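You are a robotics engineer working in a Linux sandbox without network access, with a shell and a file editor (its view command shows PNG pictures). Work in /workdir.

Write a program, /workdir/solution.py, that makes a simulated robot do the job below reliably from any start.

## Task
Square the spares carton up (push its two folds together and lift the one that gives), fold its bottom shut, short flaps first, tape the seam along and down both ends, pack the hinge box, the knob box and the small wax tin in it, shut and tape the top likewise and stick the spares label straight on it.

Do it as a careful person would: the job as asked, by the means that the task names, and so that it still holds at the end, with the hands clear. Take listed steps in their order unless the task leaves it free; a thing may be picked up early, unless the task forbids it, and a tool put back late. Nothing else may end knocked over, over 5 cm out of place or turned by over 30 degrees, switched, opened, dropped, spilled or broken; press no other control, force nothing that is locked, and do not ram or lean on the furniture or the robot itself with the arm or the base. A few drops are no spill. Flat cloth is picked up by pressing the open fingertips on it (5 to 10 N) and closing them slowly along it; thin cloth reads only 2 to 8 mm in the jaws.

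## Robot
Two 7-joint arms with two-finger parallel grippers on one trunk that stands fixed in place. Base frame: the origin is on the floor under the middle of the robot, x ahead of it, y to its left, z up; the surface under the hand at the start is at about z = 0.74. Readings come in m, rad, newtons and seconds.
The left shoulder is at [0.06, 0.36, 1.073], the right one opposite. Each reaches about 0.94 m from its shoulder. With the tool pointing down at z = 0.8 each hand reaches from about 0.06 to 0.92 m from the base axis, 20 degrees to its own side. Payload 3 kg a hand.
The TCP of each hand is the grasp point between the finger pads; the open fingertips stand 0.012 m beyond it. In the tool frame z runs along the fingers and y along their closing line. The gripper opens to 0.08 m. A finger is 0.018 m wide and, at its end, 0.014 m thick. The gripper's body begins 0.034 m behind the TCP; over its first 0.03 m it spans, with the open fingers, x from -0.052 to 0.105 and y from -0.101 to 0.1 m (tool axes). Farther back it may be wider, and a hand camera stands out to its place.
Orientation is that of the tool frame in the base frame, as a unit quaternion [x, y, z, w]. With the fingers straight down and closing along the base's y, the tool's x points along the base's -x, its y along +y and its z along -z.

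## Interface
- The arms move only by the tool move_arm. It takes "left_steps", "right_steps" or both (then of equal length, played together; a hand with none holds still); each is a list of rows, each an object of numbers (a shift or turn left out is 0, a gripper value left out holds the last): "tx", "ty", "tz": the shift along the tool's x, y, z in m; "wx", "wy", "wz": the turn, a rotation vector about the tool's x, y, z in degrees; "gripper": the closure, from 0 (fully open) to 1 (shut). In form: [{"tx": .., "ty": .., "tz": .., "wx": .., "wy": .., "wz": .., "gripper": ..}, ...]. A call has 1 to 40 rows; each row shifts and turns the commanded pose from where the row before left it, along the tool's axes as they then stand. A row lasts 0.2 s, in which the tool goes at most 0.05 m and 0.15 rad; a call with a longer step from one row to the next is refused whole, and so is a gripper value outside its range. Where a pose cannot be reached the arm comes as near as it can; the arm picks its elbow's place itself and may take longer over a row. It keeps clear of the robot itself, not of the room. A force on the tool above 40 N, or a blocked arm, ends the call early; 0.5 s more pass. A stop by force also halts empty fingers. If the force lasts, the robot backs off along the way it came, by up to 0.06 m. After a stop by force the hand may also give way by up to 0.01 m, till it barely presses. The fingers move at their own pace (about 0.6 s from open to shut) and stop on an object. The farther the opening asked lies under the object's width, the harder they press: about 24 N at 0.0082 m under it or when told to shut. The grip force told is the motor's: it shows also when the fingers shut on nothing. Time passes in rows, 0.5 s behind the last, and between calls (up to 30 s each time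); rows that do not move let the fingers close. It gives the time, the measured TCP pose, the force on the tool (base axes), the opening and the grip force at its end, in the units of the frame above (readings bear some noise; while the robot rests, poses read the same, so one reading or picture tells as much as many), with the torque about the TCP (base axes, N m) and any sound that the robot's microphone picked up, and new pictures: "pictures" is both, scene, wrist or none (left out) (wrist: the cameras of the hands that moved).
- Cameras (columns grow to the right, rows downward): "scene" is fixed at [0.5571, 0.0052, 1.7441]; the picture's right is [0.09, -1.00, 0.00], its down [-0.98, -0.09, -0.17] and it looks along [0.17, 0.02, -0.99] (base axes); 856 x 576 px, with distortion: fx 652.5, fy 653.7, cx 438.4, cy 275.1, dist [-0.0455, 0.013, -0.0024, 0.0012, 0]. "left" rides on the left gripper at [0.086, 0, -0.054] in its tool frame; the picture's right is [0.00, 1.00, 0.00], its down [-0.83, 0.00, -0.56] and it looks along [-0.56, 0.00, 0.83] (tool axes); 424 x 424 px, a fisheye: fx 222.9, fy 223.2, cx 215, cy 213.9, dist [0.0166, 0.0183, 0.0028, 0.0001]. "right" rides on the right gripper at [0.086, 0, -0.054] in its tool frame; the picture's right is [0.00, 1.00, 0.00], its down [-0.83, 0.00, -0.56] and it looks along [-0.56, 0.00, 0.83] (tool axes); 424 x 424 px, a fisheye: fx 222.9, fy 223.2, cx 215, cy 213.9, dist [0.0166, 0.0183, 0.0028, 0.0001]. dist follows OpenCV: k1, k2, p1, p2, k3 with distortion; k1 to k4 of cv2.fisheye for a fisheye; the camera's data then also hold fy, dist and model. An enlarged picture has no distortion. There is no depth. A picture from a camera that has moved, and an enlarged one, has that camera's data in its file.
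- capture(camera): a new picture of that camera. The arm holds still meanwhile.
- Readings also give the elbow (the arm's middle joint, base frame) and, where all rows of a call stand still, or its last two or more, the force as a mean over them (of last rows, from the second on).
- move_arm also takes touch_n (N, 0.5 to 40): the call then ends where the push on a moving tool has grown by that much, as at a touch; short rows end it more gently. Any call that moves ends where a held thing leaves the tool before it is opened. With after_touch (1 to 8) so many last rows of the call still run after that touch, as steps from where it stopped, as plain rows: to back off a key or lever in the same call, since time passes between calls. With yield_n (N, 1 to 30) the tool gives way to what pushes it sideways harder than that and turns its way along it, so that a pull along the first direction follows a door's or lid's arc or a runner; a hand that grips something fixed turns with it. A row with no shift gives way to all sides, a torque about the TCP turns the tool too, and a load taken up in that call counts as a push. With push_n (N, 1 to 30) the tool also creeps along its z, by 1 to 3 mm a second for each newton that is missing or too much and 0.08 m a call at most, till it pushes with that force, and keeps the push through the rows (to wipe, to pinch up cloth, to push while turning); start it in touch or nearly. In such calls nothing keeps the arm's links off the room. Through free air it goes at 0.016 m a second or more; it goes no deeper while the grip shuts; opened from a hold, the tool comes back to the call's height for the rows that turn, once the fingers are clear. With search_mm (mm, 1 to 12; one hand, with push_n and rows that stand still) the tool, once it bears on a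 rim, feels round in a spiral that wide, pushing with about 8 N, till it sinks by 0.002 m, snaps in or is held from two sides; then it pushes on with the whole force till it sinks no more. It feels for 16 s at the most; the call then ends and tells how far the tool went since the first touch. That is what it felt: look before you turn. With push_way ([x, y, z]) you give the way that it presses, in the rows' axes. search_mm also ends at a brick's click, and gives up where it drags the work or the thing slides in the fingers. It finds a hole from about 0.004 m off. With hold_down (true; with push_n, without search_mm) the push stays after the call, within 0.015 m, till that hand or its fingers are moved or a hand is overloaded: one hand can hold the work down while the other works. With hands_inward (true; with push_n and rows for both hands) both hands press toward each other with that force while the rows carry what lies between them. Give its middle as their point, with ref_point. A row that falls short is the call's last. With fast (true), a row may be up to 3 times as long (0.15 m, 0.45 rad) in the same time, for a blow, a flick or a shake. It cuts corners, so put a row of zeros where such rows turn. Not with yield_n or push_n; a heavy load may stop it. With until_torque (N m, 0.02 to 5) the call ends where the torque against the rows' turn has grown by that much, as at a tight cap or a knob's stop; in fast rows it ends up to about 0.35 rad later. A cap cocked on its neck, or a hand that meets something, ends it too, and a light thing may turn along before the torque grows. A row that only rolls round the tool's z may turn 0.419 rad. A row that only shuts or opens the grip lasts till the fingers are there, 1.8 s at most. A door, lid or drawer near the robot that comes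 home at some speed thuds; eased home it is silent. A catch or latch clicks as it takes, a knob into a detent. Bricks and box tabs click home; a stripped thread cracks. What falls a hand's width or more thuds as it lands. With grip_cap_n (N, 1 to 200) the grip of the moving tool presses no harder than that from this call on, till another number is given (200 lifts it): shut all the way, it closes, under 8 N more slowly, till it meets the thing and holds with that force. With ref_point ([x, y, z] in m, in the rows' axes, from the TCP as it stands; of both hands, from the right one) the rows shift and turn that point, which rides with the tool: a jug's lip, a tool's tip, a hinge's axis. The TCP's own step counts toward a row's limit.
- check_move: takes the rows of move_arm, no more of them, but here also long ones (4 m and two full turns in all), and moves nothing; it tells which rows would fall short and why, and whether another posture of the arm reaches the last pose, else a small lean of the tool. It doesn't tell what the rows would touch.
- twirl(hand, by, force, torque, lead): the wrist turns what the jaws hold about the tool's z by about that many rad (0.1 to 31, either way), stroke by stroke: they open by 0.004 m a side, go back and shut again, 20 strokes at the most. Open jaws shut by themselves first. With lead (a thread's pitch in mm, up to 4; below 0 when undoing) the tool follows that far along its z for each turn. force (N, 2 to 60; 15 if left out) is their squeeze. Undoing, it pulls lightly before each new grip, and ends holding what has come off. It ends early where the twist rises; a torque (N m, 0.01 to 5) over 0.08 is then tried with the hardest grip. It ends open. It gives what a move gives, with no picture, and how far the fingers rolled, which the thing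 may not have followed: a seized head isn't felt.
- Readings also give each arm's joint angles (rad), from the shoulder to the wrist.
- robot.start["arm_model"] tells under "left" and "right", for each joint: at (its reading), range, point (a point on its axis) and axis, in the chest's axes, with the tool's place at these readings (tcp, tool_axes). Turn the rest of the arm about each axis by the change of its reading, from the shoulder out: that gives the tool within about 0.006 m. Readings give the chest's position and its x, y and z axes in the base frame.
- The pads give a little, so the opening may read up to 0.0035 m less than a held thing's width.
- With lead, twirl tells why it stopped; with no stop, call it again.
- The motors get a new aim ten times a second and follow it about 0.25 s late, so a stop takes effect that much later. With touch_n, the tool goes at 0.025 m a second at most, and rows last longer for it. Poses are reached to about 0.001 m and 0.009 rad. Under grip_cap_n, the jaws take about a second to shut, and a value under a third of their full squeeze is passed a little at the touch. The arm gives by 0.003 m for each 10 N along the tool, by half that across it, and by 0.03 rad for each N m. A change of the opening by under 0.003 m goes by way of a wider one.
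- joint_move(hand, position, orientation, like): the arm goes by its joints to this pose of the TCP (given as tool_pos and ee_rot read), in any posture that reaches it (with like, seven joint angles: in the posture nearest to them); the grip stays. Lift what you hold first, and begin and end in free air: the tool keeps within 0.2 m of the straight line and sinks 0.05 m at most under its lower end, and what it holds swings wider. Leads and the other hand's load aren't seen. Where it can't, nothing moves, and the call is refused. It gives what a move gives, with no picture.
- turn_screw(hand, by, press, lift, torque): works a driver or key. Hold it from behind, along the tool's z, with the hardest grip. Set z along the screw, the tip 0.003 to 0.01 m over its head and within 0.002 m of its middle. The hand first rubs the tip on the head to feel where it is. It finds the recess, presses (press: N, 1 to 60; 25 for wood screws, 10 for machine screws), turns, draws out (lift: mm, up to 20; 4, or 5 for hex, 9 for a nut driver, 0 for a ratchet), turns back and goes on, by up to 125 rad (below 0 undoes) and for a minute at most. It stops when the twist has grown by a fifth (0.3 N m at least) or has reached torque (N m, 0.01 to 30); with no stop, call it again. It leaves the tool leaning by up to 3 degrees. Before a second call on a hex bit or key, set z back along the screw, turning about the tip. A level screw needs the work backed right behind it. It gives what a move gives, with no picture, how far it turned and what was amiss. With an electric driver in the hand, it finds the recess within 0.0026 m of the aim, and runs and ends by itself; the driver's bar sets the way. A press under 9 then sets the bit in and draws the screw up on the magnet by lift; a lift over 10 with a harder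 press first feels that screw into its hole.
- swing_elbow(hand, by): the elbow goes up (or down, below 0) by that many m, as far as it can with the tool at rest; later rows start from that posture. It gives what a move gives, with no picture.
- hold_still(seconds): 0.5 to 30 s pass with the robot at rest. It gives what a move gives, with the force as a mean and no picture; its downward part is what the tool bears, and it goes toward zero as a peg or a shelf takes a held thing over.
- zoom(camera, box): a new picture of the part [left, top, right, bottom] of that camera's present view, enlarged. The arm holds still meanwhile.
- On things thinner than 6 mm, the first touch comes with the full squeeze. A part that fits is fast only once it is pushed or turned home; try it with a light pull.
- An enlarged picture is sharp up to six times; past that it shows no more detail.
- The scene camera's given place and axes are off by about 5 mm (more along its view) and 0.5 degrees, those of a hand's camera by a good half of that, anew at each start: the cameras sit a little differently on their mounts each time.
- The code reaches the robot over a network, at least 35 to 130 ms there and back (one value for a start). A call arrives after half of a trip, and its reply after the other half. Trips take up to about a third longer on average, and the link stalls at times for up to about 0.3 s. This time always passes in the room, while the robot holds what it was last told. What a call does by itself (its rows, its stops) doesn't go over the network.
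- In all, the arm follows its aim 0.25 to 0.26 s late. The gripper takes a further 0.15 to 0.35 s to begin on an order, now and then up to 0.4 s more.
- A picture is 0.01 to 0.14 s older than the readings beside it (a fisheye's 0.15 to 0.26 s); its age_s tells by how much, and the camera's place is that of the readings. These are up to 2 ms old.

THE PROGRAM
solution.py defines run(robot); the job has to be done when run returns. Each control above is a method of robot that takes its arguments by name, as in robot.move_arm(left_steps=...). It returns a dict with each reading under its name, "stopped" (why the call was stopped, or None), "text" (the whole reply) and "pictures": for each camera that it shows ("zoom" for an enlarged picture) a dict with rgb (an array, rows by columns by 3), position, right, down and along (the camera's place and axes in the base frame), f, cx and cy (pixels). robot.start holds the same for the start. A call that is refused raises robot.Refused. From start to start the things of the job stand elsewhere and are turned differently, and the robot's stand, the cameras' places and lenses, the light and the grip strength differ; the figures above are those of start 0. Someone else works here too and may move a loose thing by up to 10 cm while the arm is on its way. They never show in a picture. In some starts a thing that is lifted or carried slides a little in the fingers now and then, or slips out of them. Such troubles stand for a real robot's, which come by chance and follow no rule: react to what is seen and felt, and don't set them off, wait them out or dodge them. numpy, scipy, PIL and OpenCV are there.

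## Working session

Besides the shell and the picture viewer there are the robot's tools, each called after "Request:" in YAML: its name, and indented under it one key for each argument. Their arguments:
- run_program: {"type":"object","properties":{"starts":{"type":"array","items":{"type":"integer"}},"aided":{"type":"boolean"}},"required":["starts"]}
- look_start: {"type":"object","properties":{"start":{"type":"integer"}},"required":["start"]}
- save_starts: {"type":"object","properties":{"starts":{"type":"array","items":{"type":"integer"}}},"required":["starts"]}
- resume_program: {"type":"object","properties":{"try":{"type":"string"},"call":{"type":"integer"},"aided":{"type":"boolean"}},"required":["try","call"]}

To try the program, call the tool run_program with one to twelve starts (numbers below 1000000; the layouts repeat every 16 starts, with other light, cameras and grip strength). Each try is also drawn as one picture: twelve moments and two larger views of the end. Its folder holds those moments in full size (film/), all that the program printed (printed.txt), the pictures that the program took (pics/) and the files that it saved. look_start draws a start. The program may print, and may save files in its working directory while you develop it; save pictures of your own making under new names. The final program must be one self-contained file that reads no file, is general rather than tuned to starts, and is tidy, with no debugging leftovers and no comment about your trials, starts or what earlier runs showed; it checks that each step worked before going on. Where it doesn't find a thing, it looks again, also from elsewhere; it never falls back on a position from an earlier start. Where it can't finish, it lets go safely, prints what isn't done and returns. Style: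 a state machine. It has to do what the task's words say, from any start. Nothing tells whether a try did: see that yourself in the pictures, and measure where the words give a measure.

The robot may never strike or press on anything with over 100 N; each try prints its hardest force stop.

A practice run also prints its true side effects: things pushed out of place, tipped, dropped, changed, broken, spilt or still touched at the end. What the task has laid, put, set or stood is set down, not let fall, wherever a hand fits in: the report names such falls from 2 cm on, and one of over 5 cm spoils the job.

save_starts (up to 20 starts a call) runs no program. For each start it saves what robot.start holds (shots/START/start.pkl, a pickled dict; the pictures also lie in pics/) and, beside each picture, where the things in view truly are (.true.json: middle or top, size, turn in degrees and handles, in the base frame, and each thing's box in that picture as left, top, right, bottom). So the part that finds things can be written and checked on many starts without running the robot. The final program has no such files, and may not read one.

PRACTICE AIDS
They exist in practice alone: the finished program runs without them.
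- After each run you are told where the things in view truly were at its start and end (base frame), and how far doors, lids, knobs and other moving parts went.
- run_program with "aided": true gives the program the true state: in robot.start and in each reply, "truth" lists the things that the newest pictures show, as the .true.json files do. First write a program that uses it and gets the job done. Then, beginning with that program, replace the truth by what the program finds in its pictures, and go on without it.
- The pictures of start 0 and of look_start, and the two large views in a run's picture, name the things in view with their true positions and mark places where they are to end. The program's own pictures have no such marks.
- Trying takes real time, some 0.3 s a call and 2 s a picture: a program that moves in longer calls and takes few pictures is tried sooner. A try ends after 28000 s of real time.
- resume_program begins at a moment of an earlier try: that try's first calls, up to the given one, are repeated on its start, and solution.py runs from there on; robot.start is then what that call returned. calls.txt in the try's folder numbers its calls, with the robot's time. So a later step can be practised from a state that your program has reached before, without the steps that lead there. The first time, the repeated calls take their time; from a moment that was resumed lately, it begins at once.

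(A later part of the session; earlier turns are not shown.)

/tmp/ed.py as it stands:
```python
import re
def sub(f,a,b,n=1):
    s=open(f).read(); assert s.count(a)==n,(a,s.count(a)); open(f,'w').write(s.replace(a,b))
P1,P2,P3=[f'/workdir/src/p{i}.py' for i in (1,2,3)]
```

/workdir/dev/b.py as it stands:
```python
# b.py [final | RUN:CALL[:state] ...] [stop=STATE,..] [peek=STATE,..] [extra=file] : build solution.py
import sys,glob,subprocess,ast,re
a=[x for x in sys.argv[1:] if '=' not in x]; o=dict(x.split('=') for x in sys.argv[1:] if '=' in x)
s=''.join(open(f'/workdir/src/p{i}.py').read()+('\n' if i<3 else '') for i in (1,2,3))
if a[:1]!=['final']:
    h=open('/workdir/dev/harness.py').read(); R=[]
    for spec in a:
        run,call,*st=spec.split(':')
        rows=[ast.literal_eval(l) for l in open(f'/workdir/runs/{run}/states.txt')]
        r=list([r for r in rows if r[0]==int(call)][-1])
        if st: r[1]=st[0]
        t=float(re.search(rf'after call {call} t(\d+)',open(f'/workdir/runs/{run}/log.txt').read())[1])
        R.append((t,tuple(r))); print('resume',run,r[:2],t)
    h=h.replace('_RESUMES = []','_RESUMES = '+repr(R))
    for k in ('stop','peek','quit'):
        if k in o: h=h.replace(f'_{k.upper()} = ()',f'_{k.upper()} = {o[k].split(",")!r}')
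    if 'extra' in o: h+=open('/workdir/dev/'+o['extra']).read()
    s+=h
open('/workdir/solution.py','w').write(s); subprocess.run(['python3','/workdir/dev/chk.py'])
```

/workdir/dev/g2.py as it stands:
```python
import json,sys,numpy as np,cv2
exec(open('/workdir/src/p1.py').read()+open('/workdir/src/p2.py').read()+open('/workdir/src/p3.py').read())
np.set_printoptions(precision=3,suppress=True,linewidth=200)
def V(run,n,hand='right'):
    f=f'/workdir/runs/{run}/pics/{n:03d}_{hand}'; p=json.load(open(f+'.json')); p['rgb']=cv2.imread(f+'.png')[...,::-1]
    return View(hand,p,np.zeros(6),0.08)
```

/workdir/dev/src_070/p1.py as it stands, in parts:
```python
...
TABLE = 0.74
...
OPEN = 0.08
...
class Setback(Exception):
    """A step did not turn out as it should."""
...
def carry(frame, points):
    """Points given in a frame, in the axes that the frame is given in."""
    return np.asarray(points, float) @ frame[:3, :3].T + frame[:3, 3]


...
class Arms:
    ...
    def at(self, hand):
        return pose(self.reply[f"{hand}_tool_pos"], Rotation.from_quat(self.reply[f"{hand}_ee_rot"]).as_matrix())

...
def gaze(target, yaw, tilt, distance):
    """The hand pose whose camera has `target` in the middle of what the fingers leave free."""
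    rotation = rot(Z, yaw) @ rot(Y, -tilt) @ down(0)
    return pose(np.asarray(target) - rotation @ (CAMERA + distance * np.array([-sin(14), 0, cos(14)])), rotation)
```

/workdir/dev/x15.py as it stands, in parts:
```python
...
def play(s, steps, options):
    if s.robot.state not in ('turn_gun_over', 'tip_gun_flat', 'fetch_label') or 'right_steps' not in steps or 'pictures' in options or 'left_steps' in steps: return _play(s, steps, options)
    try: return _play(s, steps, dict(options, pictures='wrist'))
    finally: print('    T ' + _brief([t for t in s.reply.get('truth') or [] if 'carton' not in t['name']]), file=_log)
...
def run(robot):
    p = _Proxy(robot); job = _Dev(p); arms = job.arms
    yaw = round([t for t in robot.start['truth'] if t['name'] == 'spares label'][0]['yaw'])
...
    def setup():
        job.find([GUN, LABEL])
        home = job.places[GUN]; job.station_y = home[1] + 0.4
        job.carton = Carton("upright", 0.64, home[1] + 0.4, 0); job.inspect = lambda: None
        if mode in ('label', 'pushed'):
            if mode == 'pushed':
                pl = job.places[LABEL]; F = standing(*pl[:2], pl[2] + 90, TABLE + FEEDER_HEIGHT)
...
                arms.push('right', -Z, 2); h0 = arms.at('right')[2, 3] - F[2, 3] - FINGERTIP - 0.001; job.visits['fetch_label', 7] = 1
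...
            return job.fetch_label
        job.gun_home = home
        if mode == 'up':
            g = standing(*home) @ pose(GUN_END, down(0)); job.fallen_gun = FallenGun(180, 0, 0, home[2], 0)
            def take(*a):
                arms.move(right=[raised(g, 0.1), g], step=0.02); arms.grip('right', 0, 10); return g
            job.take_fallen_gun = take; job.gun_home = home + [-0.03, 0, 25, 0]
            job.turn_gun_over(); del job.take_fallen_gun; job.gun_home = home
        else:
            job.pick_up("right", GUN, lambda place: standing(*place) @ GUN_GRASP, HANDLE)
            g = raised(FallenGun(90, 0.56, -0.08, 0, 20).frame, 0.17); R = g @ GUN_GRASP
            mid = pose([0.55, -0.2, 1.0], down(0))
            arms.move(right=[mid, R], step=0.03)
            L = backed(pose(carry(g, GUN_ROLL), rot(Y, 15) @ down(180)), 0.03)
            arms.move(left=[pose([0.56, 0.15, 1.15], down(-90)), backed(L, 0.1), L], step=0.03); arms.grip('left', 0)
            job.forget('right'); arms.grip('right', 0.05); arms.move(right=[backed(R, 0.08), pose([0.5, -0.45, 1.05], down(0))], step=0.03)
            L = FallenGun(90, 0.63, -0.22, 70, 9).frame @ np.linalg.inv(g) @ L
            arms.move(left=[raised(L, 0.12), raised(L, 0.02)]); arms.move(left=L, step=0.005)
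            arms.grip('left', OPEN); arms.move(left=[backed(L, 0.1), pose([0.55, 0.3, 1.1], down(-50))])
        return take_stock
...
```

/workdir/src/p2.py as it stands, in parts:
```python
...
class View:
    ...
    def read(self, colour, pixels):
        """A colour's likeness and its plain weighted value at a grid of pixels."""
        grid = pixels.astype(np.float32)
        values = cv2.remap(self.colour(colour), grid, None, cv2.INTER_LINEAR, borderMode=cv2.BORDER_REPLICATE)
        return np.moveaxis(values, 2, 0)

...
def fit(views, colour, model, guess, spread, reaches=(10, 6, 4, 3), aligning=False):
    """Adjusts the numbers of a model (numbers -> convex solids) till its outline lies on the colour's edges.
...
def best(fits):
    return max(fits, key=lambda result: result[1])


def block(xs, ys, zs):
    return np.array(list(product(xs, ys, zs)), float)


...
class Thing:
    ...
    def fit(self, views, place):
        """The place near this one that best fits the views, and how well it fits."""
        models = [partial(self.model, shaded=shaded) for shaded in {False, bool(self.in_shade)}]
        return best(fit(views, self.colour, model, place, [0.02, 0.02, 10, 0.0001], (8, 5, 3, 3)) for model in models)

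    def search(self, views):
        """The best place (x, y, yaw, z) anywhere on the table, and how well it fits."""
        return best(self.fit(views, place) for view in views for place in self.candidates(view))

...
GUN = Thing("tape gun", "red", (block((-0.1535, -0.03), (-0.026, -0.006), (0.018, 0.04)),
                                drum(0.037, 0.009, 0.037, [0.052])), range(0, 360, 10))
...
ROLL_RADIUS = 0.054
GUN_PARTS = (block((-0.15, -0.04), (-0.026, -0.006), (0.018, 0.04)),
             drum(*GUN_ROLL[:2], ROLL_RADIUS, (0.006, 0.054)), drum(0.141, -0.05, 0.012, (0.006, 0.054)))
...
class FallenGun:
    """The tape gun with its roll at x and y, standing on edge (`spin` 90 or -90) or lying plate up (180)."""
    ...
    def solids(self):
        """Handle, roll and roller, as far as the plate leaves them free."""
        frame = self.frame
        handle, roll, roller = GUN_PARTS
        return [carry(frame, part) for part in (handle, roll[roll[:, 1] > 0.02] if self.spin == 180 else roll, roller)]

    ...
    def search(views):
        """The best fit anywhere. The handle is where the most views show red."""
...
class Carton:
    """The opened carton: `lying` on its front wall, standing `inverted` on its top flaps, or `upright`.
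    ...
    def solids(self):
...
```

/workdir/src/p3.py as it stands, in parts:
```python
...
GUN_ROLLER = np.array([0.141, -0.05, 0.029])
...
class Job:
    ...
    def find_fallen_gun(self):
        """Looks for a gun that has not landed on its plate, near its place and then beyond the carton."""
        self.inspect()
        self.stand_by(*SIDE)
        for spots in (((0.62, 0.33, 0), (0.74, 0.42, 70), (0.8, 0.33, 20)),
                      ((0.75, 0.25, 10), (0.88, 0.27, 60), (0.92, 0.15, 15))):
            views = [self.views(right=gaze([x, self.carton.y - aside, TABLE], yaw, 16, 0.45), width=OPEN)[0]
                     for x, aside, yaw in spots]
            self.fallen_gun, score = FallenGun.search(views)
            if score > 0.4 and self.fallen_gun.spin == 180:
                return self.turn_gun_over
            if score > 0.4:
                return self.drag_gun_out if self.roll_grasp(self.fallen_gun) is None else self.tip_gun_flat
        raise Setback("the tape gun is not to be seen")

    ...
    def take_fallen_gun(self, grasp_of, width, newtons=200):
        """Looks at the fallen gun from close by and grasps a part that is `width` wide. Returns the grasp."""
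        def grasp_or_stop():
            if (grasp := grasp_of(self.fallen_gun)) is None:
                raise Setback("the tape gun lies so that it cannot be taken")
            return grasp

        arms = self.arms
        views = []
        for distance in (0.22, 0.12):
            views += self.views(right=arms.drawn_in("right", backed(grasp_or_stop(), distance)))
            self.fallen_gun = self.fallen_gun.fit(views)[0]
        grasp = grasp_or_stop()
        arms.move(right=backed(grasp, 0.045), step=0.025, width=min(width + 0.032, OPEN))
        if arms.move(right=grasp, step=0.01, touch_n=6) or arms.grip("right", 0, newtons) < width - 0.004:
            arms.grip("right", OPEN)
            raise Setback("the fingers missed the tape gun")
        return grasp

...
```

View /workdir/pics/m.png

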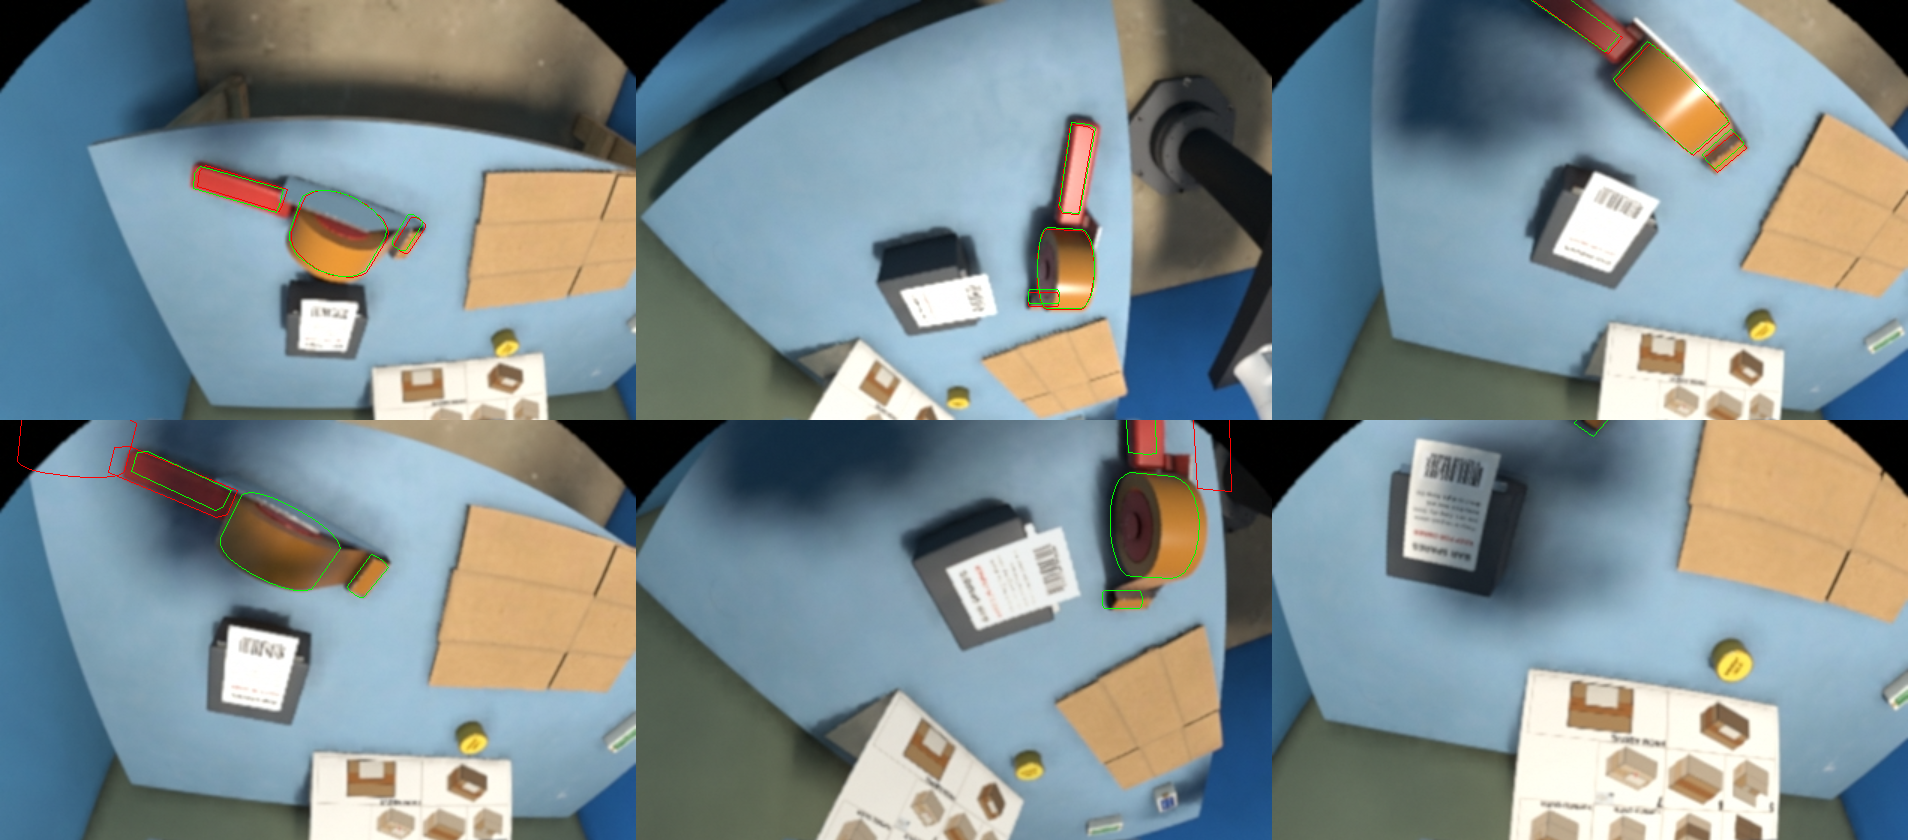

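```bash
cd /workdir && cat > /tmp/e5.py <<'E'
exec(open('/tmp/ed.py').read())
sub(P2,'block((-0.15, -0.04), (-0.026, -0.006), (0.018, 0.04))','block((-0.152, -0.04), (-0.026, -0.006), (0.014, 0.044))')
sub(P3,'''        for spots in (((0.62, 0.33, 0), (0.74, 0.42, 70), (0.8, 0.33, 20)),
                      ((0.75, 0.25, 10), (0.88, 0.27, 60), (0.92, 0.15, 15))):
            views = [self.views(right=gaze([x, self.carton.y - aside, TABLE], yaw, 16, 0.45), width=OPEN)[0]
                     for x, aside, yaw in spots]
            self.fallen_gun, score = FallenGun.search(views)
            if score > 0.4 and self.fallen_gun.spin == 180:
                return self.turn_gun_over
            if score > 0.4:
''','''        views = []
        for least, *spots in ((0.42, (0.62, 0.33, 0), (0.74, 0.42, 70), (0.76, 0.33, 20)),
                              (0.3, (0.75, 0.25, 10), (0.88, 0.27, 60), (0.92, 0.15, 15))):
            for x, aside, yaw in spots:
                views += self.views(right=gaze([x, self.carton.y - aside, TABLE], yaw, 16, 0.45), width=OPEN)
            self.fallen_gun, score = FallenGun.search(views)
            if score > least and self.fallen_gun.spin == 180:
                return self.turn_gun_over
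            if score > least:
''')
sub(P3,'''            self.fallen_gun = self.fallen_gun.fit(views)[0]
''','''            self.fallen_gun, score = self.fallen_gun.fit(views)
            if score < 0.25:
                raise Setback("the tape gun is not where it was")
''')
X='/workdir/dev/x15.py'
sub(X,"('turn_gun_over', 'tip_gun_flat', 'fetch_label') or","('turn_gun_over', 'tip_gun_flat', 'fetch_label') or s.at('right')[2, 2] < -0.8 or")
sub(X,"""    yaw = round([t for t in robot.start['truth'] if t['name'] == 'spares label'][0]['yaw'])
""","    yaw = -95\n")
sub(X,"""    def setup():
""","""    def setup():
        job.gun_home = job.places[GUN] = np.array([0.65, -0.315, 94, TABLE]); job.station_y = 0.03
        job.carton = Carton("upright", 0.64, 0.06, 0); job.inspect = lambda: None
        return job.find_fallen_gun
""")
E
python3 /tmp/e5.py; python3 dev/b.py extra=x15.py; cat > /tmp/a.py <<'E'
exec(open('/workdir/dev/g2.py').read())
import time,glob
for run,ns in (('073_start338',(35,38,40)),('073_start338',(35,38,40,43,45,48)),('070_start337',(477,479,481)),('070_start337',(477,479,481,489,491,493)),('070_start342',(516,518,520)),('070_start342',(516,518,520,527,529,531)),('069_start325',(185,188,190))):
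    t=time.time(); g,s=FallenGun.search([V(run,n) for n in ns]); print(run,g.spin,np.array([g.x,g.y,g.yaw,g.pitch]),round(s,2),carry(g.frame,GUN_ROLLER),round(time.time()-t,1))
g2,s=g.fit([V(run,192)]); print(carry(g2.frame,GUN_ROLLER),s)
E
python3 /tmp/a.py
```

```text
073_start338 90 [ 0.628 -0.227 69.753  3.134] 0.49 [ 0.665 -0.127  0.741] 2.6
073_start338 90 [ 0.628 -0.227 69.254  3.974] 0.39 [ 0.666 -0.126  0.742] 5.1
070_start337 90 [ 0.722 -0.542 74.194  7.46 ] 0.55 [ 0.752 -0.435  0.749] 3.1
070_start337 90 [ 0.722 -0.541 74.551  7.855] 0.51 [ 0.752 -0.434  0.75 ] 5.9
070_start342 180 [  0.8    -0.397 114.165   0.002] 0.36 [ 0.703 -0.326  0.769] 3.4
070_start342 180 [  0.798  -0.399 113.141   0.001] 0.44 [ 0.703 -0.326  0.769] 6.3
069_start325 -90 [  0.979  -0.09  204.048 -27.704] 0.65 [ 0.87  -0.138  0.798] 3.1
[ 0.866 -0.14   0.804] 0.6091954022988506
```

Request:
resume_program:
  try: "073_start338"
  call: 17
  aided: true

```text
start 338: the program ran to its end; ended at 116 s after 37 calls; force stops 0; side effects: none; picture: runs/074_start338/film.png
truly, at the start (base frame, m): hinge box middle [0.819, 0.532, 0.755], turned 165.0 degrees; spares carton inside top [0.593, 0.238, 0.823], turned -79.0 degrees; knob box middle [0.64, 0.465, 0.758], turned 95.0 degrees; small wax tin middle [0.909, 0.137, 0.757], turned 179.0 degrees; spares label middle [0.787, -0.238, 0.815], turned -95.0 degrees; spares carton back bottom flap middle [0.576, 0.072, 0.751], turned to 0.0 degrees (shut 90.0, open 0.0); spares carton back wall middle [0.666, 0.089, 0.751], turned to 178.0 degrees (shut 90.0, open 0.0); spares carton left bottom flap middle [0.545, 0.26, 0.748], turned to 0.0 degrees (shut 90.0, open 0.0); spares carton front bottom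 flap middle [0.547, 0.229, 0.742], turned to 0.0 degrees (shut 90.0, open 0.0); spares carton back top flap middle [0.756, 0.106, 0.751], turned to 0.0 degrees (shut 90.0, open 0.0); red tape gun middle [0.65, -0.315, 0.769], turned 94.0 degrees; spares carton left wall middle [0.631, 0.276, 0.748], turned to 2.0 degrees (shut 90.0, open 0.0); label feeder middle [0.813, -0.24, 0.777], turned -95.0 degrees; spares carton front top flap middle [0.726, 0.263, 0.742], turned to 0.0 degrees (shut 90.0, open 0.0); spares carton left top flap middle [0.717, 0.292, 0.748], turned to 0.0 degrees (shut 90.0, open 0.0)
truly, at the end (base frame, m): hinge box middle [0.819, 0.532, 0.755], turned 165.0 degrees; spares carton inside top [0.593, 0.238, 0.823], turned -79.0 degrees; knob box middle [0.64, 0.465, 0.758], turned 95.0 degrees; small wax tin middle [0.909, 0.137, 0.757], turned 179.0 degrees; spares label middle [0.787, -0.238, 0.815], turned -95.0 degrees; red tape gun middle [0.617, -0.263, 0.786], turned 70.0 degrees; spares carton back wall middle [0.666, 0.089, 0.751], turned to 178.0 degrees (shut 90.0, open 0.0); spares carton back top flap middle [0.756, 0.106, 0.751], turned to 0.0 degrees (shut 90.0, open 0.0); spares carton back bottom flap middle [0.576, 0.072, 0.751], turned to 0.0 degrees (shut 90.0, open 0.0); label feeder middle [0.813, -0.24, 0.777], turned -95.0 degrees; spares carton right bottom flap middle [0.586, 0.043, 0.745], turned to -0.0 degrees (shut 90.0, open 0.0); spares carton left wall middle [0.631, 0.276, 0.748], turned to 2.0 degrees (shut 90.0, open 0.0); spares carton front top flap middle [0.726, 0.263, 0.742], turned to 0.0 degrees (shut 90.0, open 0.0); spares carton left top flap middle [0.717, 0.292, 0.748], turned to 0.0 degrees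 (shut 90.0, open 0.0); spares carton front bottom flap middle [0.547, 0.229, 0.742], turned to 0.0 degrees (shut 90.0, open 0.0); spares carton left bottom flap middle [0.545, 0.26, 0.748], turned to 0.0 degrees (shut 90.0, open 0.0)
truly, parts that move: spares carton back bottom flap turns from 90 (shut) to 0 (open) degrees: 0 at the start, 0 to 0 on the way, 0 at the end; spares carton back wall turns from 90 (shut) to 0 (open) degrees: 178 at the start, 178 to 178 on the way, 178 at the end; spares carton left bottom flap turns from 90 (shut) to 0 (open) degrees: 0 at the start, 0 to 0 on the way, 0 at the end; spares carton front bottom flap turns from 90 (shut) to 0 (open) degrees: 0 at the start, 0 to 0 on the way, 0 at the end; spares carton back top flap turns from 90 (shut) to 0 (open) degrees: 0 at the start, 0 to 0 on the way, 0 at the end; spares carton left wall turns from 90 (shut) to 0 (open) degrees: 2 at the start, 2 to 2 on the way, 2 at the end; spares carton front top flap turns from 90 (shut) to 0 (open) degrees: 0 at the start, 0 to 0 on the way, 0 at the end; spares carton left top flap turns from 90 (shut) to 0 (open) degrees: 0 at the start, 0 to 0 on the way, 0 at the end
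tip_gun_flat: the tape gun is not where it was
tip_gun_flat: the tape gun is not where it was
Not done: square the carton up, fold the bottom shut, tape the bottom, pack the carton, fold the top shut, tape the top, stick the label on.
```

```bash
cd /workdir; for s in 338; do echo == $s; grep -v "fit red\|fit white\|rest:\|table_views" runs/074_start$s/log.txt | sed 's/in\[[^]]*\] y[-0-9]*//; s/ lw2//; s/abel\[.*//; s/<[a-z_]*:[0-9]* / /' | awk '/fit card/{if(c++>2)next} !/fit card/{c=0} {print}' | cut -c1-150 | sed -n '3,$p' | uniq; done
```

```text
== 338
  1 t51 stand_by:1113<find_fallen_gun:1443 L[0.55  0.361 1.101] f[-0.4  0.2 -0.7] w79.7 R[ 0.551 -0.3    1.1  ] f[-0.2 -1.  -0.2] w49.9
  2 t52 lift_elbow:256<stand_by:1117 JM [ 0.1 -0.2 -0.   2.2 -0.1  1.1 -0.7] -> [ 0.1 -0.2 -0.   2.2 -0.   1.1 -0.7]
  3 t55 views:864<_views:2003 R[ 0.493 -0.27   1.102] f[-0.5 -0.1  0.8] w80.1
    T   gun[ 0.617 -0.263  0.786] y70 t90 
  5 t59 views:864<_views:2003 R[ 0.696 -0.478  1.101] f[ 0.5 -0.3  1. ] w80.1
    T   gun[ 0.617 -0.263  0.786] y70 t90 
  7 t62 views:864<_views:2003 R[ 0.639 -0.316  1.103] f[-0.1 -0.1  0.5] w80.1
    T   gun[ 0.617 -0.263  0.786] y70 t90 
    fit card [ 0.629 -0.227 69.286  3.727] score 0.65 from [ 0.694 -0.254 40.   ]
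    fit card [ 0.628 -0.227 69.3    3.652] score 0.63 from [ 0.659 -0.225 60.   ]
    fit card [ 0.628 -0.227 69.348  3.655] score 0.63 from [ 0.617 -0.21  80.   ]
STATE tip_gun_flat after call 8 t63 upright
  9 t68 views:864<_views:2003 R[ 0.629 -0.227  1.048] f[-0.3 -0.1  0. ] w80.1
    T   gun[ 0.617 -0.263  0.786] y70 t90 
    fit card [ 0.631 -0.227 69.359  1.774] score 0.52 from [ 0.628 -0.228 69.338]
  11 t71 views:864<_views:2003 R[ 0.631 -0.229  0.948] f[0.3 0.1 0.2] w80.1
    T   gun[ 0.617 -0.263  0.786] y70 t90 
    fit card [ 0.63  -0.23  69.116 -5.597] score 0.60 from [ 0.631 -0.227 69.359]
SETBACK tip_gun_flat: Setback('the tape gun is not where it was')
  13 t74 let_go:841 R[ 0.631 -0.229  1.07 ] f[-0.7 -0.5  0.6] w80.1
  14 t75 let_go:841 L[0.55 0.36 1.1 ] f[-0.6 -0.5 -0.5] w79.7
STATE take_stock after call 14 t75 upright
    T   gun[ 0.617 -0.263  0.786] y70 t90 
STATE find_fallen_gun after call 20 t85 upright
  21 t88 stand_by:1113<find_fallen_gun:1443 L[0.55  0.358 1.1  ] f[0.2 0.  0.3] w79.7 R[ 0.551 -0.301  1.1  ] f[-1.   0.5  0. ] w80.1
  22 t90 views:864<_views:2003 R[ 0.492 -0.27   1.102] f[ 0.5  1.  -0.9] w80.1
    T   gun[ 0.617 -0.263  0.786] y70 t90 
  24 t94 views:864<_views:2003 R[ 0.699 -0.478  1.101] f[ 0.5  0.5 -0.3] w80.1
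    T   gun[ 0.617 -0.263  0.786] y70 t90 
  26 t97 views:864<_views:2003 R[ 0.64  -0.313  1.103] f[-0.8 -0.6 -0.2] w80.1
    T   gun[ 0.617 -0.263  0.786] y70 t90 
    fit card [ 0.629 -0.227 69.319  3.547] score 0.63 from [ 0.69  -0.254 40.   ]
    fit card [ 0.628 -0.227 69.318  3.546] score 0.63 from [ 0.655 -0.225 60.   ]
    fit card [ 0.628 -0.227 69.357  3.55 ] score 0.63 from [ 0.613 -0.21  80.   ]
STATE tip_gun_flat after call 27 t98 upright
  28 t103 views:864<_views:2003 R[ 0.627 -0.228  1.047] f[-0.5  0.2  0.2] w80.1
    T   gun[ 0.617 -0.263  0.786] y70 t90 
    fit card [ 0.634 -0.219 69.301 -5.215] score 0.62 from [ 0.628 -0.227 69.33 ]
SETBACK tip_gun_flat: Setback('the tape gun is not where it was')
  30 t105 let_go:841 R[ 0.628 -0.228  1.071] f[ 0.3 -0.9  0.5] w80.1
  31 t106 let_go:841 L[0.55  0.358 1.1  ] f[-0.5  0.4  0.5] w79.7
STATE take_stock after call 31 t106 upright
    T   gun[ 0.617 -0.263  0.786] y70 t90 
```

```bash
cd /workdir; grep -n "class FallenGun" -A110 src/p2.py
```

```text
246:class FallenGun:
247-    """The tape gun with its roll at x and y, standing on edge (`spin` 90 or -90) or lying plate up (180)."""
248-    spin: float
249-    x: float
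250-    y: float
251-    yaw: float
252-    pitch: float
253-
254-    @property
255-    def frame(self):
256-        height = 0.029 if self.spin == 180 else ROLL_RADIUS
257-        roll = standing(self.x, self.y, self.yaw) @ pose(height * Z, rot(Y, -self.pitch) @ rot(X, self.spin))
258-        return roll @ pose(-GUN_ROLL)
259-
260-    def solids(self):
261-        """Handle, roll and roller, as far as the plate leaves them free."""
262-        frame = self.frame
263-        handle, roll, roller = GUN_PARTS
264-        return [carry(frame, part) for part in (handle, roll[roll[:, 1] > 0.02] if self.spin == 180 else roll, roller)]
265-
266-    def fit(self, views, reaches=(8, 6, 4, 3, 3)):
267-        """The gun that best fits the views, starting from this one, and how well it fits."""
268-        guess, spread = [self.x, self.y, self.yaw, self.pitch], [0.02, 0.02, 10, 0.1 if self.spin == 180 else 8]
269-        numbers, score = fit(views, "card", lambda numbers: FallenGun(self.spin, *numbers).solids(),
270-                             guess, spread, reaches)
271-        gun = FallenGun(self.spin, *numbers)
272-        return gun, score * (np.concatenate(gun.solids())[:, 2].min() > TABLE - 0.015)
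273-
274-    @staticmethod
275-    def search(views):
276-        """The best fit anywhere. The handle is where the most views show red."""
277-        grid = block(np.arange(0.45, 1.1, 0.008), np.arange(-0.85, 0.3, 0.008), TABLE + np.linspace(0.01, 0.2, 25))
278-        pixels = [view.pixels(grid.reshape(-1, 25, 3)) for view in views]
279-        votes = sum(view.shows(at) & (view.read("red", at)[0] > 0.6) for view, at in zip(views, pixels)).ravel()
280-        middle = np.median(grid[votes >= np.sort(votes)[-40]], 0)
281-        guesses = (FallenGun(spin, *(middle + rot(Z, yaw) @ [ahead, 0, 0])[:2], yaw, pitch)
282-                   for spin, pitch in ((90, 8), (-90, 20), (-90, -25), (180, 0))
283-                   for yaw in range(0, 360, 20) for ahead in (0.02, 0.08, 0.13))
284-        return best(guess.fit(views, (14, 10, 6, 4)) for guess in guesses)[0].fit(views)
285-
286-
287-# The opened carton: inside half sizes, board and flaps. Its frame has x along the seam and the front wall at -y.
288-HALF_LENGTH, HALF_WIDTH, BOARD, FLAP = 0.11, 0.08, 0.0035, 0.08
289-
290-
291-@dataclass(frozen=True)
292-class Carton:
293-    """The opened carton: `lying` on its front wall, standing `inverted` on its top flaps, or `upright`.
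294-
295-    `shear` is the angle at its corners. The flaps that are uppermost (when lying, those toward the robot)
296-    are at 0 in line with their walls and at 90 when shut; `ends` are the short ones at -x and +x.
297-    """
298-    posture: str
299-    x: float
300-    y: float
301-    yaw: float
302-    shear: float = 90
303-    front: float = 0
304-    back: float = 0
305-    ends: tuple = (0, 0)
306-
307-    @property
308-    def frame(self):
309-        level = standing(self.x, self.y, self.yaw)
310-        if self.posture != "lying":
311-            return level
312-        return level @ pose([0.131, 0, BOARD + HALF_WIDTH * sin(self.shear)], axes(-X, -Y))
313-
314-    @property
315-    def across(self):
316-        """The direction of the short walls."""
317-        return np.array([cos(self.shear), sin(self.shear), 0])
318-
319-    @property
320-    def long_hinge(self):
321-        return 0.103 if self.posture == "upright" else 0.182
322-
323-    @property
324-    def short_hinge(self):
325-        return self.long_hinge - 0.0035
326-
327-    @property
328-    def top(self):
329-        return self.long_hinge + BOARD / 2
330-
331-    def is_under(self, point):
332-        return np.all(np.abs(carry(np.linalg.inv(self.frame), point)[:2]) < [HALF_LENGTH, HALF_WIDTH])
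333-
334-    def numbers(self):
335-        return [self.x, self.y, self.yaw, self.shear, self.front, self.back, *self.ends]
336-
337-    def adjusted(self, numbers):
338-        return Carton(self.posture, *numbers[:6], tuple(numbers[6:]))
339-
340-    def solids(self):
341-        across = self.across
342-        plates = [(-HALF_WIDTH * across, X, HALF_LENGTH, self.long_hinge, self.front),
343-                  (HALF_WIDTH * across, -X, HALF_LENGTH, self.long_hinge, self.back),
344-                  (-HALF_LENGTH * X, -across, HALF_WIDTH, self.short_hinge, self.ends[0]),
345-                  (HALF_LENGTH * X, across, HALF_WIDTH, self.short_hinge, self.ends[1])]
346-        solids = []
347-        for middle, along, half, hinge, fold in plates:
348-            out = np.cross(along, Z)
349-            wall = block((-half - 0.002, half + 0.002), (0, BOARD), (self.long_hinge - hinge, hinge))
350-            flap = block((0.002 - half, half - 0.002), (-BOARD / 2, BOARD / 2), (0, FLAP)) @ rot(X, fold).T
351-            solids += [middle + solid @ [along, out, Z] for solid in (wall, flap + [0, BOARD / 2, hinge])]
352-        if self.posture == "upright":
353-            solids.append(block((-HALF_LENGTH, HALF_LENGTH), (-HALF_WIDTH, HALF_WIDTH), (0, 0.007)))
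354-        frame = self.frame
355-        return [carry(frame, solid) for solid in solids]
356-
```

```bash
cd /workdir; grep -n "def find_fallen_gun" -A150 src/p3.py
```

```text
772:    def find_fallen_gun(self):
773-        """Looks for a gun that has not landed on its plate, near its place and then beyond the carton."""
774-        self.inspect()
775-        self.stand_by(*SIDE)
776-        views = []
777-        for least, *spots in ((0.42, (0.62, 0.33, 0), (0.74, 0.42, 70), (0.76, 0.33, 20)),
778-                              (0.3, (0.75, 0.25, 10), (0.88, 0.27, 60), (0.92, 0.15, 15))):
779-            for x, aside, yaw in spots:
780-                views += self.views(right=gaze([x, self.carton.y - aside, TABLE], yaw, 16, 0.45), width=OPEN)
781-            self.fallen_gun, score = FallenGun.search(views)
782-            if score > least and self.fallen_gun.spin == 180:
783-                return self.turn_gun_over
784-            if score > least:
785-                return self.drag_gun_out if self.roll_grasp(self.fallen_gun) is None else self.tip_gun_flat
786-        raise Setback("the tape gun is not to be seen")
787-
788-    def first_reached(self, grasps):
789-        """The first of some grasps that the right arm reaches, or None."""
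790-        return next((grasp for grasp in grasps if self.arms.reaches("right", grasp, 0.002)), None)
791-
792-    def end_grasp(self, gun):
793-        """A grasp of the handle's end."""
794-        return self.first_reached(pose(carry(gun.frame, GUN_END), rot(Z, gun.yaw) @ rot(Y, -lean) @ down(turn))
795-                                  for lean, turn in ((4, 180), (0, 0), (20, 180), (20, 0), (-20, 0)))
796-
797-    def roll_grasp(self, gun):
798-        """A grasp of the top of the roll."""
799-        return self.first_reached(backed(pose(carry(gun.frame, GUN_ROLL), down(gun.yaw + turn) @ rot(Y, lean)), 0.034)
800-                                  for lean in (0, 15, -15) for turn in (0, 180))
801-
802-    def roller_grasp(self, gun):
803-        """A grasp of the roller's two ends, a little off the plate's side."""
804-        turns = (rot(Z, gun.yaw) @ rot(Y, lean) @ rot(X, -8) @ down(0) for lean in range(0, 36, 5) if gun.spin < 0)
805-        return self.first_reached(pose(carry(gun.frame, GUN_ROLLER), turn) for turn in turns)
806-
807-    def take_fallen_gun(self, grasp_of, width, newtons=200):
808-        """Looks at the fallen gun from close by and grasps a part that is `width` wide. Returns the grasp."""
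809-        def grasp_or_stop():
810-            if (grasp := grasp_of(self.fallen_gun)) is None:
811-                raise Setback("the tape gun lies so that it cannot be taken")
812-            return grasp
813-
814-        arms = self.arms
815-        views = []
816-        for distance in (0.22, 0.12):
817-            views += self.views(right=arms.drawn_in("right", backed(grasp_or_stop(), distance)))
818-            self.fallen_gun, score = self.fallen_gun.fit(views)
819-            if score < 0.25:
820-                raise Setback("the tape gun is not where it was")
821-        grasp = grasp_or_stop()
822-        arms.move(right=backed(grasp, 0.045), step=0.025, width=min(width + 0.032, OPEN))
823-        if arms.move(right=grasp, step=0.01, touch_n=6) or arms.grip("right", 0, newtons) < width - 0.004:
824-            arms.grip("right", OPEN)
825-            raise Setback("the fingers missed the tape gun")
826-        return grasp
827-
828-    def turn_gun_over(self):
829-        """Lifts the gun by the handle's end, so lightly that it swings down, and lays it down the other way round."""
830-        arms, home = self.arms, standing(*self.gun_home)
831-        grasp = self.take_fallen_gun(self.end_grasp, HANDLE, 10)
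832-        ahead = self.fallen_gun.frame[:3, 0]
833-        upright = down(0 if grasp[:3, 0] @ ahead > 0 else 180)
834-
835-        def laying(slope, lean):
836-            nose = np.array([0.15, 0, 0])
837-            return home @ pose(nose + rot(Y, slope) @ (GUN_END - nose), rot(Y, -lean) @ upright)
838-
839-        self.held["right"] = GUN, pose(GUN_END, upright)
840-        arms.move(right=[arms.drawn_in("right", shifted(grasp, forward * ahead + up * Z))
841-                         for forward, up in ((0.03, 0.12), (0.1, 0.22), (0.16, 0.29), (0.16, 0.36))], step=0.012)
842-        if arms.grip("right", 0) < HANDLE - 0.006:
843-            raise Setback("the gun has slipped out")
844-        arms.move(right=[raised(laying(64, 0), 0.13), raised(laying(64, 40), 0.07)], step=0.02, turn=0.1)
845-        arms.move(right=[laying(*step) for step in ((62, 40), (40, 30), (20, 15), (0, 3))], step=0.01)
846-        self.release("right")
847-        arms.move(right=backed(arms.at("right"), 0.09), step=0.025)
848-        return self.take_stock
849-
850-    def tip_gun_flat(self):
851-        """Carries the gun by the top of its roll to the free corner of the table and tips it onto its plate."""
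852-        arms = self.arms
853-        grasp = self.take_fallen_gun(self.roll_grasp, 0.048)
854-        side = sin(self.fallen_gun.spin)
855-        rim = [0.605, self.carton.y - 0.37 - side * ROLL_RADIUS, TABLE]
856-        upright = down(0 if grasp[:3, 0] @ self.fallen_gun.frame[:3, 0] < 0 else 180)
857-
858-        def tipped(angle):
859-            return pose(rim, rot(X, -side * angle)) @ pose([0, -0.027 * side, ROLL_RADIUS + 0.034], upright)
860-
861-        self.held["right"] = GUN, np.linalg.inv(standing(*self.places[GUN])) @ tipped(0)
862-        arms.move(right=raised(grasp, 0.12), step=0.012)
863-        arms.move(right=[raised(tipped(0), 0.12), raised(tipped(0), 0.02)], step=0.02, turn=0.1)
864-        arms.move(right=[tipped(angle) for angle in (0, 18, 36, 54)], step=0.005, turn=0.06)
865-        self.forget("right")
866-        arms.grip("right", OPEN)
867-        arms.move(right=backed(arms.at("right"), 0.045), step=0.004)
868-        arms.move(right=[raised(arms.at("right"), 0.1), raised(tipped(0), 0.18)])
869-        arms.lift_elbow("right")
870-        return self.take_stock
871-
872-    def drag_gun_out(self):
873-        """Draws a gun of which only the roller is in reach round the carton, and tips it flat at the table's edge.
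874-
875-        The roller is too smooth to lift it by, so the roll stays on the table all the way.
876-        """
877-        arms = self.arms
878-        self.take_fallen_gun(self.roller_grasp, 0.049)
879-
880-        def leading(x, aside, yaw, tip=0):
881-            rim = standing(x, self.carton.y - aside, yaw) @ pose([0, 0.029, 0], rot(X, -tip))
882-            return rim @ pose([0, -0.029, 0.111], rot(Y, np.interp(x, (0.55, 0.76), (12, 0))) @ down(0))
883-
884-        route = ((0.76, 0.195, 30), (0.68, 0.195, 20), (0.6, 0.24, 24), (0.55, 0.32, 40), (0.505, 0.4, 48))
885-        way = [leading(*spot) for spot in route if spot[0] < arms.at("right")[0, 3]]
886-        tipping = [leading(0.475, 0.34, 8, tip) for tip in (0, 22, 44, 66, 87)]
887-        try:
888-            arms.move(right=way + tipping, step=0.01, turn=0.06)
889-        finally:
890-            arms.grip("right", OPEN)
891-            arms.move(right=backed(arms.at("right"), 0.04), step=0.008)
892-        arms.move(right=[raised(arms.at("right"), 0.1), raised(tipping[2], 0.15), raised(tipping[0], 0.18)])
893-        arms.lift_elbow("right")
894-        return self.take_stock
895-
896-    def return_gun(self):
897-        """Lays a gun that has slipped back where it belongs.
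898-
899-        A shallow grasp keeps the hand above the label feeder. Each new try is farther along the handle.
900-        """
901-        grasp = shifted(GUN_GRASP, [-0.03 * (self.setbacks["return_gun", len(self.undone)] % 4), 0, 0.014])
902-        x, y, yaw, _ = self.places[GUN] - self.gun_home
903-        if np.hypot(x, y) > 0.018 or abs(wrap(yaw)) > 10:
904-            self.stand_by(*SIDE)
905-            self.pick_up("right", GUN, lambda place: standing(*place) @ grasp, HANDLE)
906-            if abs(wrap(yaw)) > 45:
907-                self.arms.move(right=raised(self.arms.at("right"), 0.06), step=0.012)
908-            self.set_down("right", self.gun_home)
909-        self.gun_home = None
910-        return self.take_stock
911-
912-    def fetch_gun(self):
913-        """Takes up the tape gun and brings its roller behind the carton's far wall; one that sags is taken anew."""
914-        self.gun_grasp = GUN_GRASP
915-        self.pick_up("right", GUN, lambda place: standing(*place) @ GUN_GRASP, HANDLE)
916-        ready = self.gun(0.145, 0.04, 80)
917-        self.arms.move(right=[aloft(self.arms.at("right"), 0.97), *self.gun_way(), ready], step=0.03, turn=0.1)
918-        if not self.see_gun_in_hand(self.views(right=ready)):
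919-            self.put_gun_back()
920-            return self.fetch_gun
921-        self.arms.move(right=self.gun(0.14, -TAPE_END, 80), step=0.02)
922-        return self.tape_far_end
```

```bash
cd /workdir; cat > /tmp/e1.py <<'EOF'
exec(open('/tmp/ed.py').read())
sub(P2, '''    def fit(self, views, reaches=(8, 6, 4, 3, 3)):
        """The gun that best fits the views, starting from this one, and how well it fits."""
        guess, spread = [self.x, self.y, self.yaw, self.pitch], [0.02, 0.02, 10, 0.1 if self.spin == 180 else 8]
        numbers, score = fit(views, "card", lambda numbers: FallenGun(self.spin, *numbers).solids(),
                             guess, spread, reaches)
        gun = FallenGun(self.spin, *numbers)
        return gun, score * (np.concatenate(gun.solids())[:, 2].min() > TABLE - 0.015)
''', '''    def is_above_table(self):
        return np.concatenate(self.solids())[:, 2].min() > TABLE - 0.015

    def fit(self, views, reaches=(8, 6, 4, 3, 3), rocking=8):
        """The gun that best fits the views, starting from this one, and how well it fits."""
        guess, spread = [self.x, self.y, self.yaw, self.pitch], [0.02, 0.02, 10, 0.1 if self.spin == 180 else rocking]
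        numbers, score = fit(views, "card", lambda numbers: FallenGun(self.spin, *numbers).solids(),
                             guess, spread, reaches)
        return FallenGun(self.spin, *numbers), score
''')
sub(P2, '''        return best(guess.fit(views, (14, 10, 6, 4)) for guess in guesses)[0].fit(views)
''', '''        fits = (guess.fit(views, (14, 10, 6, 4)) for guess in guesses)
        return best((gun, score) for gun, score in fits if gun.is_above_table())[0].fit(views)
''')
sub(P3, '''            self.fallen_gun, score = self.fallen_gun.fit(views)
''', '''            self.fallen_gun, score = self.fallen_gun.fit(views, rocking=0.3)
''')
EOF
python3 /tmp/e1.py; awk 'length>120' src/*.py; cat dev/x15.py; python3 dev/b.py extra=x15.py; grep -n "^def fit" -A45 src/p2.py
```

```text
_WATCH += ["red tape gun", "spares label"]
_v0 = Job.views
def _views(s, *a, **k):
    r = _v0(s, *a, **k)
    print('    T ' + _brief(s.arms.reply.get('truth') or []), file=_log)
    return r
Job.views = _views
_play = Arms.play
def play(s, steps, options):
    if s.robot.state not in ('turn_gun_over', 'tip_gun_flat', 'fetch_label') or s.at('right')[2, 2] < -0.8 or 'right_steps' not in steps or 'pictures' in options or 'left_steps' in steps: return _play(s, steps, options)
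    try: return _play(s, steps, dict(options, pictures='wrist'))
    finally: print('    T ' + _brief([t for t in s.reply.get('truth') or [] if 'carton' not in t['name']]), file=_log)
Arms.play = play
def run(robot):
    p = _Proxy(robot); job = _Dev(p); arms = job.arms
    yaw = -95
    mode = {-95: 'e+', -99: 'e-', -75: 'up', -61: 'label', -80: 'pushed'}[yaw]
    def setup():
        job.gun_home = job.places[GUN] = np.array([0.65, -0.315, 94, TABLE]); job.station_y = 0.03
        job.carton = Carton("upright", 0.64, 0.06, 0); job.inspect = lambda: None
        return job.find_fallen_gun
        job.find([GUN, LABEL])
        home = job.places[GUN]; job.station_y = home[1] + 0.4
        job.carton = Carton("upright", 0.64, home[1] + 0.4, 0); job.inspect = lambda: None
        if mode in ('label', 'pushed'):
            if mode == 'pushed':
                pl = job.places[LABEL]; F = standing(*pl[:2], pl[2] + 90, TABLE + FEEDER_HEIGHT)
                arms.move(right=[F @ touching([x, 0, h], down(0), across=-0.009) for x, h in ((0, 0.1), (0, 0.004))], width=0, step=0.02)
                arms.push('right', -Z, 2); h0 = arms.at('right')[2, 3] - F[2, 3] - FINGERTIP - 0.001; job.visits['fetch_label', 7] = 1
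                arms.move(right=[F @ touching([x, 0, h], down(0), across=-0.009) for x, h in ((0.016, h0), (0.016, h0 + 0.003), (0.016, 0.04))], step=0.003)
            return job.fetch_label
        job.gun_home = home
        if mode == 'up':
            g = standing(*home) @ pose(GUN_END, down(0)); job.fallen_gun = FallenGun(180, 0, 0, home[2], 0)
            def take(*a):
                arms.move(right=[raised(g, 0.1), g], step=0.02); arms.grip('right', 0, 10); return g
            job.take_fallen_gun = take; job.gun_home = home + [-0.03, 0, 25, 0]
            job.turn_gun_over(); del job.take_fallen_gun; job.gun_home = home
        else:
            job.pick_up("right", GUN, lambda place: standing(*place) @ GUN_GRASP, HANDLE)
            g = raised(FallenGun(90, 0.56, -0.08, 0, 20).frame, 0.17); R = g @ GUN_GRASP
            mid = pose([0.55, -0.2, 1.0], down(0))
            arms.move(right=[mid, R], step=0.03)
            L = backed(pose(carry(g, GUN_ROLL), rot(Y, 15) @ down(180)), 0.03)
            arms.move(left=[pose([0.56, 0.15, 1.15], down(-90)), backed(L, 0.1), L], step=0.03); arms.grip('left', 0)
            job.forget('right'); arms.grip('right', 0.05); arms.move(right=[backed(R, 0.08), pose([0.5, -0.45, 1.05], down(0))], step=0.03)
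            L = FallenGun(90, 0.63, -0.22, 70, 9).frame @ np.linalg.inv(g) @ L
            arms.move(left=[raised(L, 0.12), raised(L, 0.02)]); arms.move(left=L, step=0.005)
            arms.grip('left', OPEN); arms.move(left=[backed(L, 0.1), pose([0.55, 0.3, 1.1], down(-50))])
        return take_stock
    def take_stock():
        if mode in ('label', 'pushed'): return job.fetch_label if job.visits['fetch_label', 7] < 4 else None
        try: job.find([GUN])
        except Setback: return job.find_fallen_gun if job.visits['find_fallen_gun', 7] < 2 else None
        return job.return_gun if job.gun_home is not None else None
    def stick_label(): return None
    job.survey, job.take_stock, job.stick_label = setup, take_stock, stick_label
    job.run()
121:def fit(views, colour, model, guess, spread, reaches=(10, 6, 4, 3), aligning=False):
122-    """Adjusts the numbers of a model (numbers -> convex solids) till its outline lies on the colour's edges.
123-
124-    `spread` says how far each number may be from the guess. When aligning, six more numbers for each hand
125-    follow the model's own: its camera's mount. Returns the numbers and the share of the outline that fits.
126-    """
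127-    guess, spread = np.array(guess, float), np.array(spread, float)
128-    own = len(guess) - 12 * aligning
129-
130-    def misses(numbers):
131-        corners = np.concatenate(model(numbers[:own]))
132-        mounts = dict(zip(SIDE, numbers[own:].reshape(-1, 6)))
133-        return np.concatenate([match.misses(view, corners, mounts.get(view.hand))
134-                               for view, match in zip(views, matches)])
135-
136-    numbers = guess.copy()
137-    for reach in reaches:
138-        matches = [view.match(colour, model(numbers[:own]), reach) for view in views]
139-        miss = misses(numbers)
140-        slopes = np.column_stack([(misses(numbers + nudge) - miss) * 100 for nudge in np.diag(spread / 100)])
141-        change = np.zeros(len(guess))
142-        for scale in reach * np.array([1, 0.5, 0.3, 0.2]):
143-            weights = 0.3 / (1 + ((miss + slopes @ change) / scale) ** 2) ** 2
144-            change = -np.linalg.solve(slopes.T * weights @ slopes + np.eye(len(guess)),
145-                                      slopes.T * weights @ miss + (numbers - guess) / spread)
146-        numbers += change * spread
147-    fullest = max(matches, key=lambda match: match.shown)
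148-    shown = max(sum(match.shown for match in matches), 0.8 * fullest.spots, 1)
149-    return numbers, np.sum(np.abs(misses(numbers)) < 1.5) / shown
150-
151-
152-def best(fits):
153-    return max(fits, key=lambda result: result[1])
154-
155-
156-def block(xs, ys, zs):
157-    return np.array(list(product(xs, ys, zs)), float)
158-
159-
160-def drum(x, y, radius, zs):
161-    return np.array([[x + radius * cos(angle), y + radius * sin(angle), z] for angle in range(0, 360, 15) for z in zs])
162-
163-
164-@dataclass(frozen=True, eq=False)
165-class Thing:
166-    """Something that lies level, known by the solids in it that have one colour (`in_shade`: if its sides are dark)."""
```

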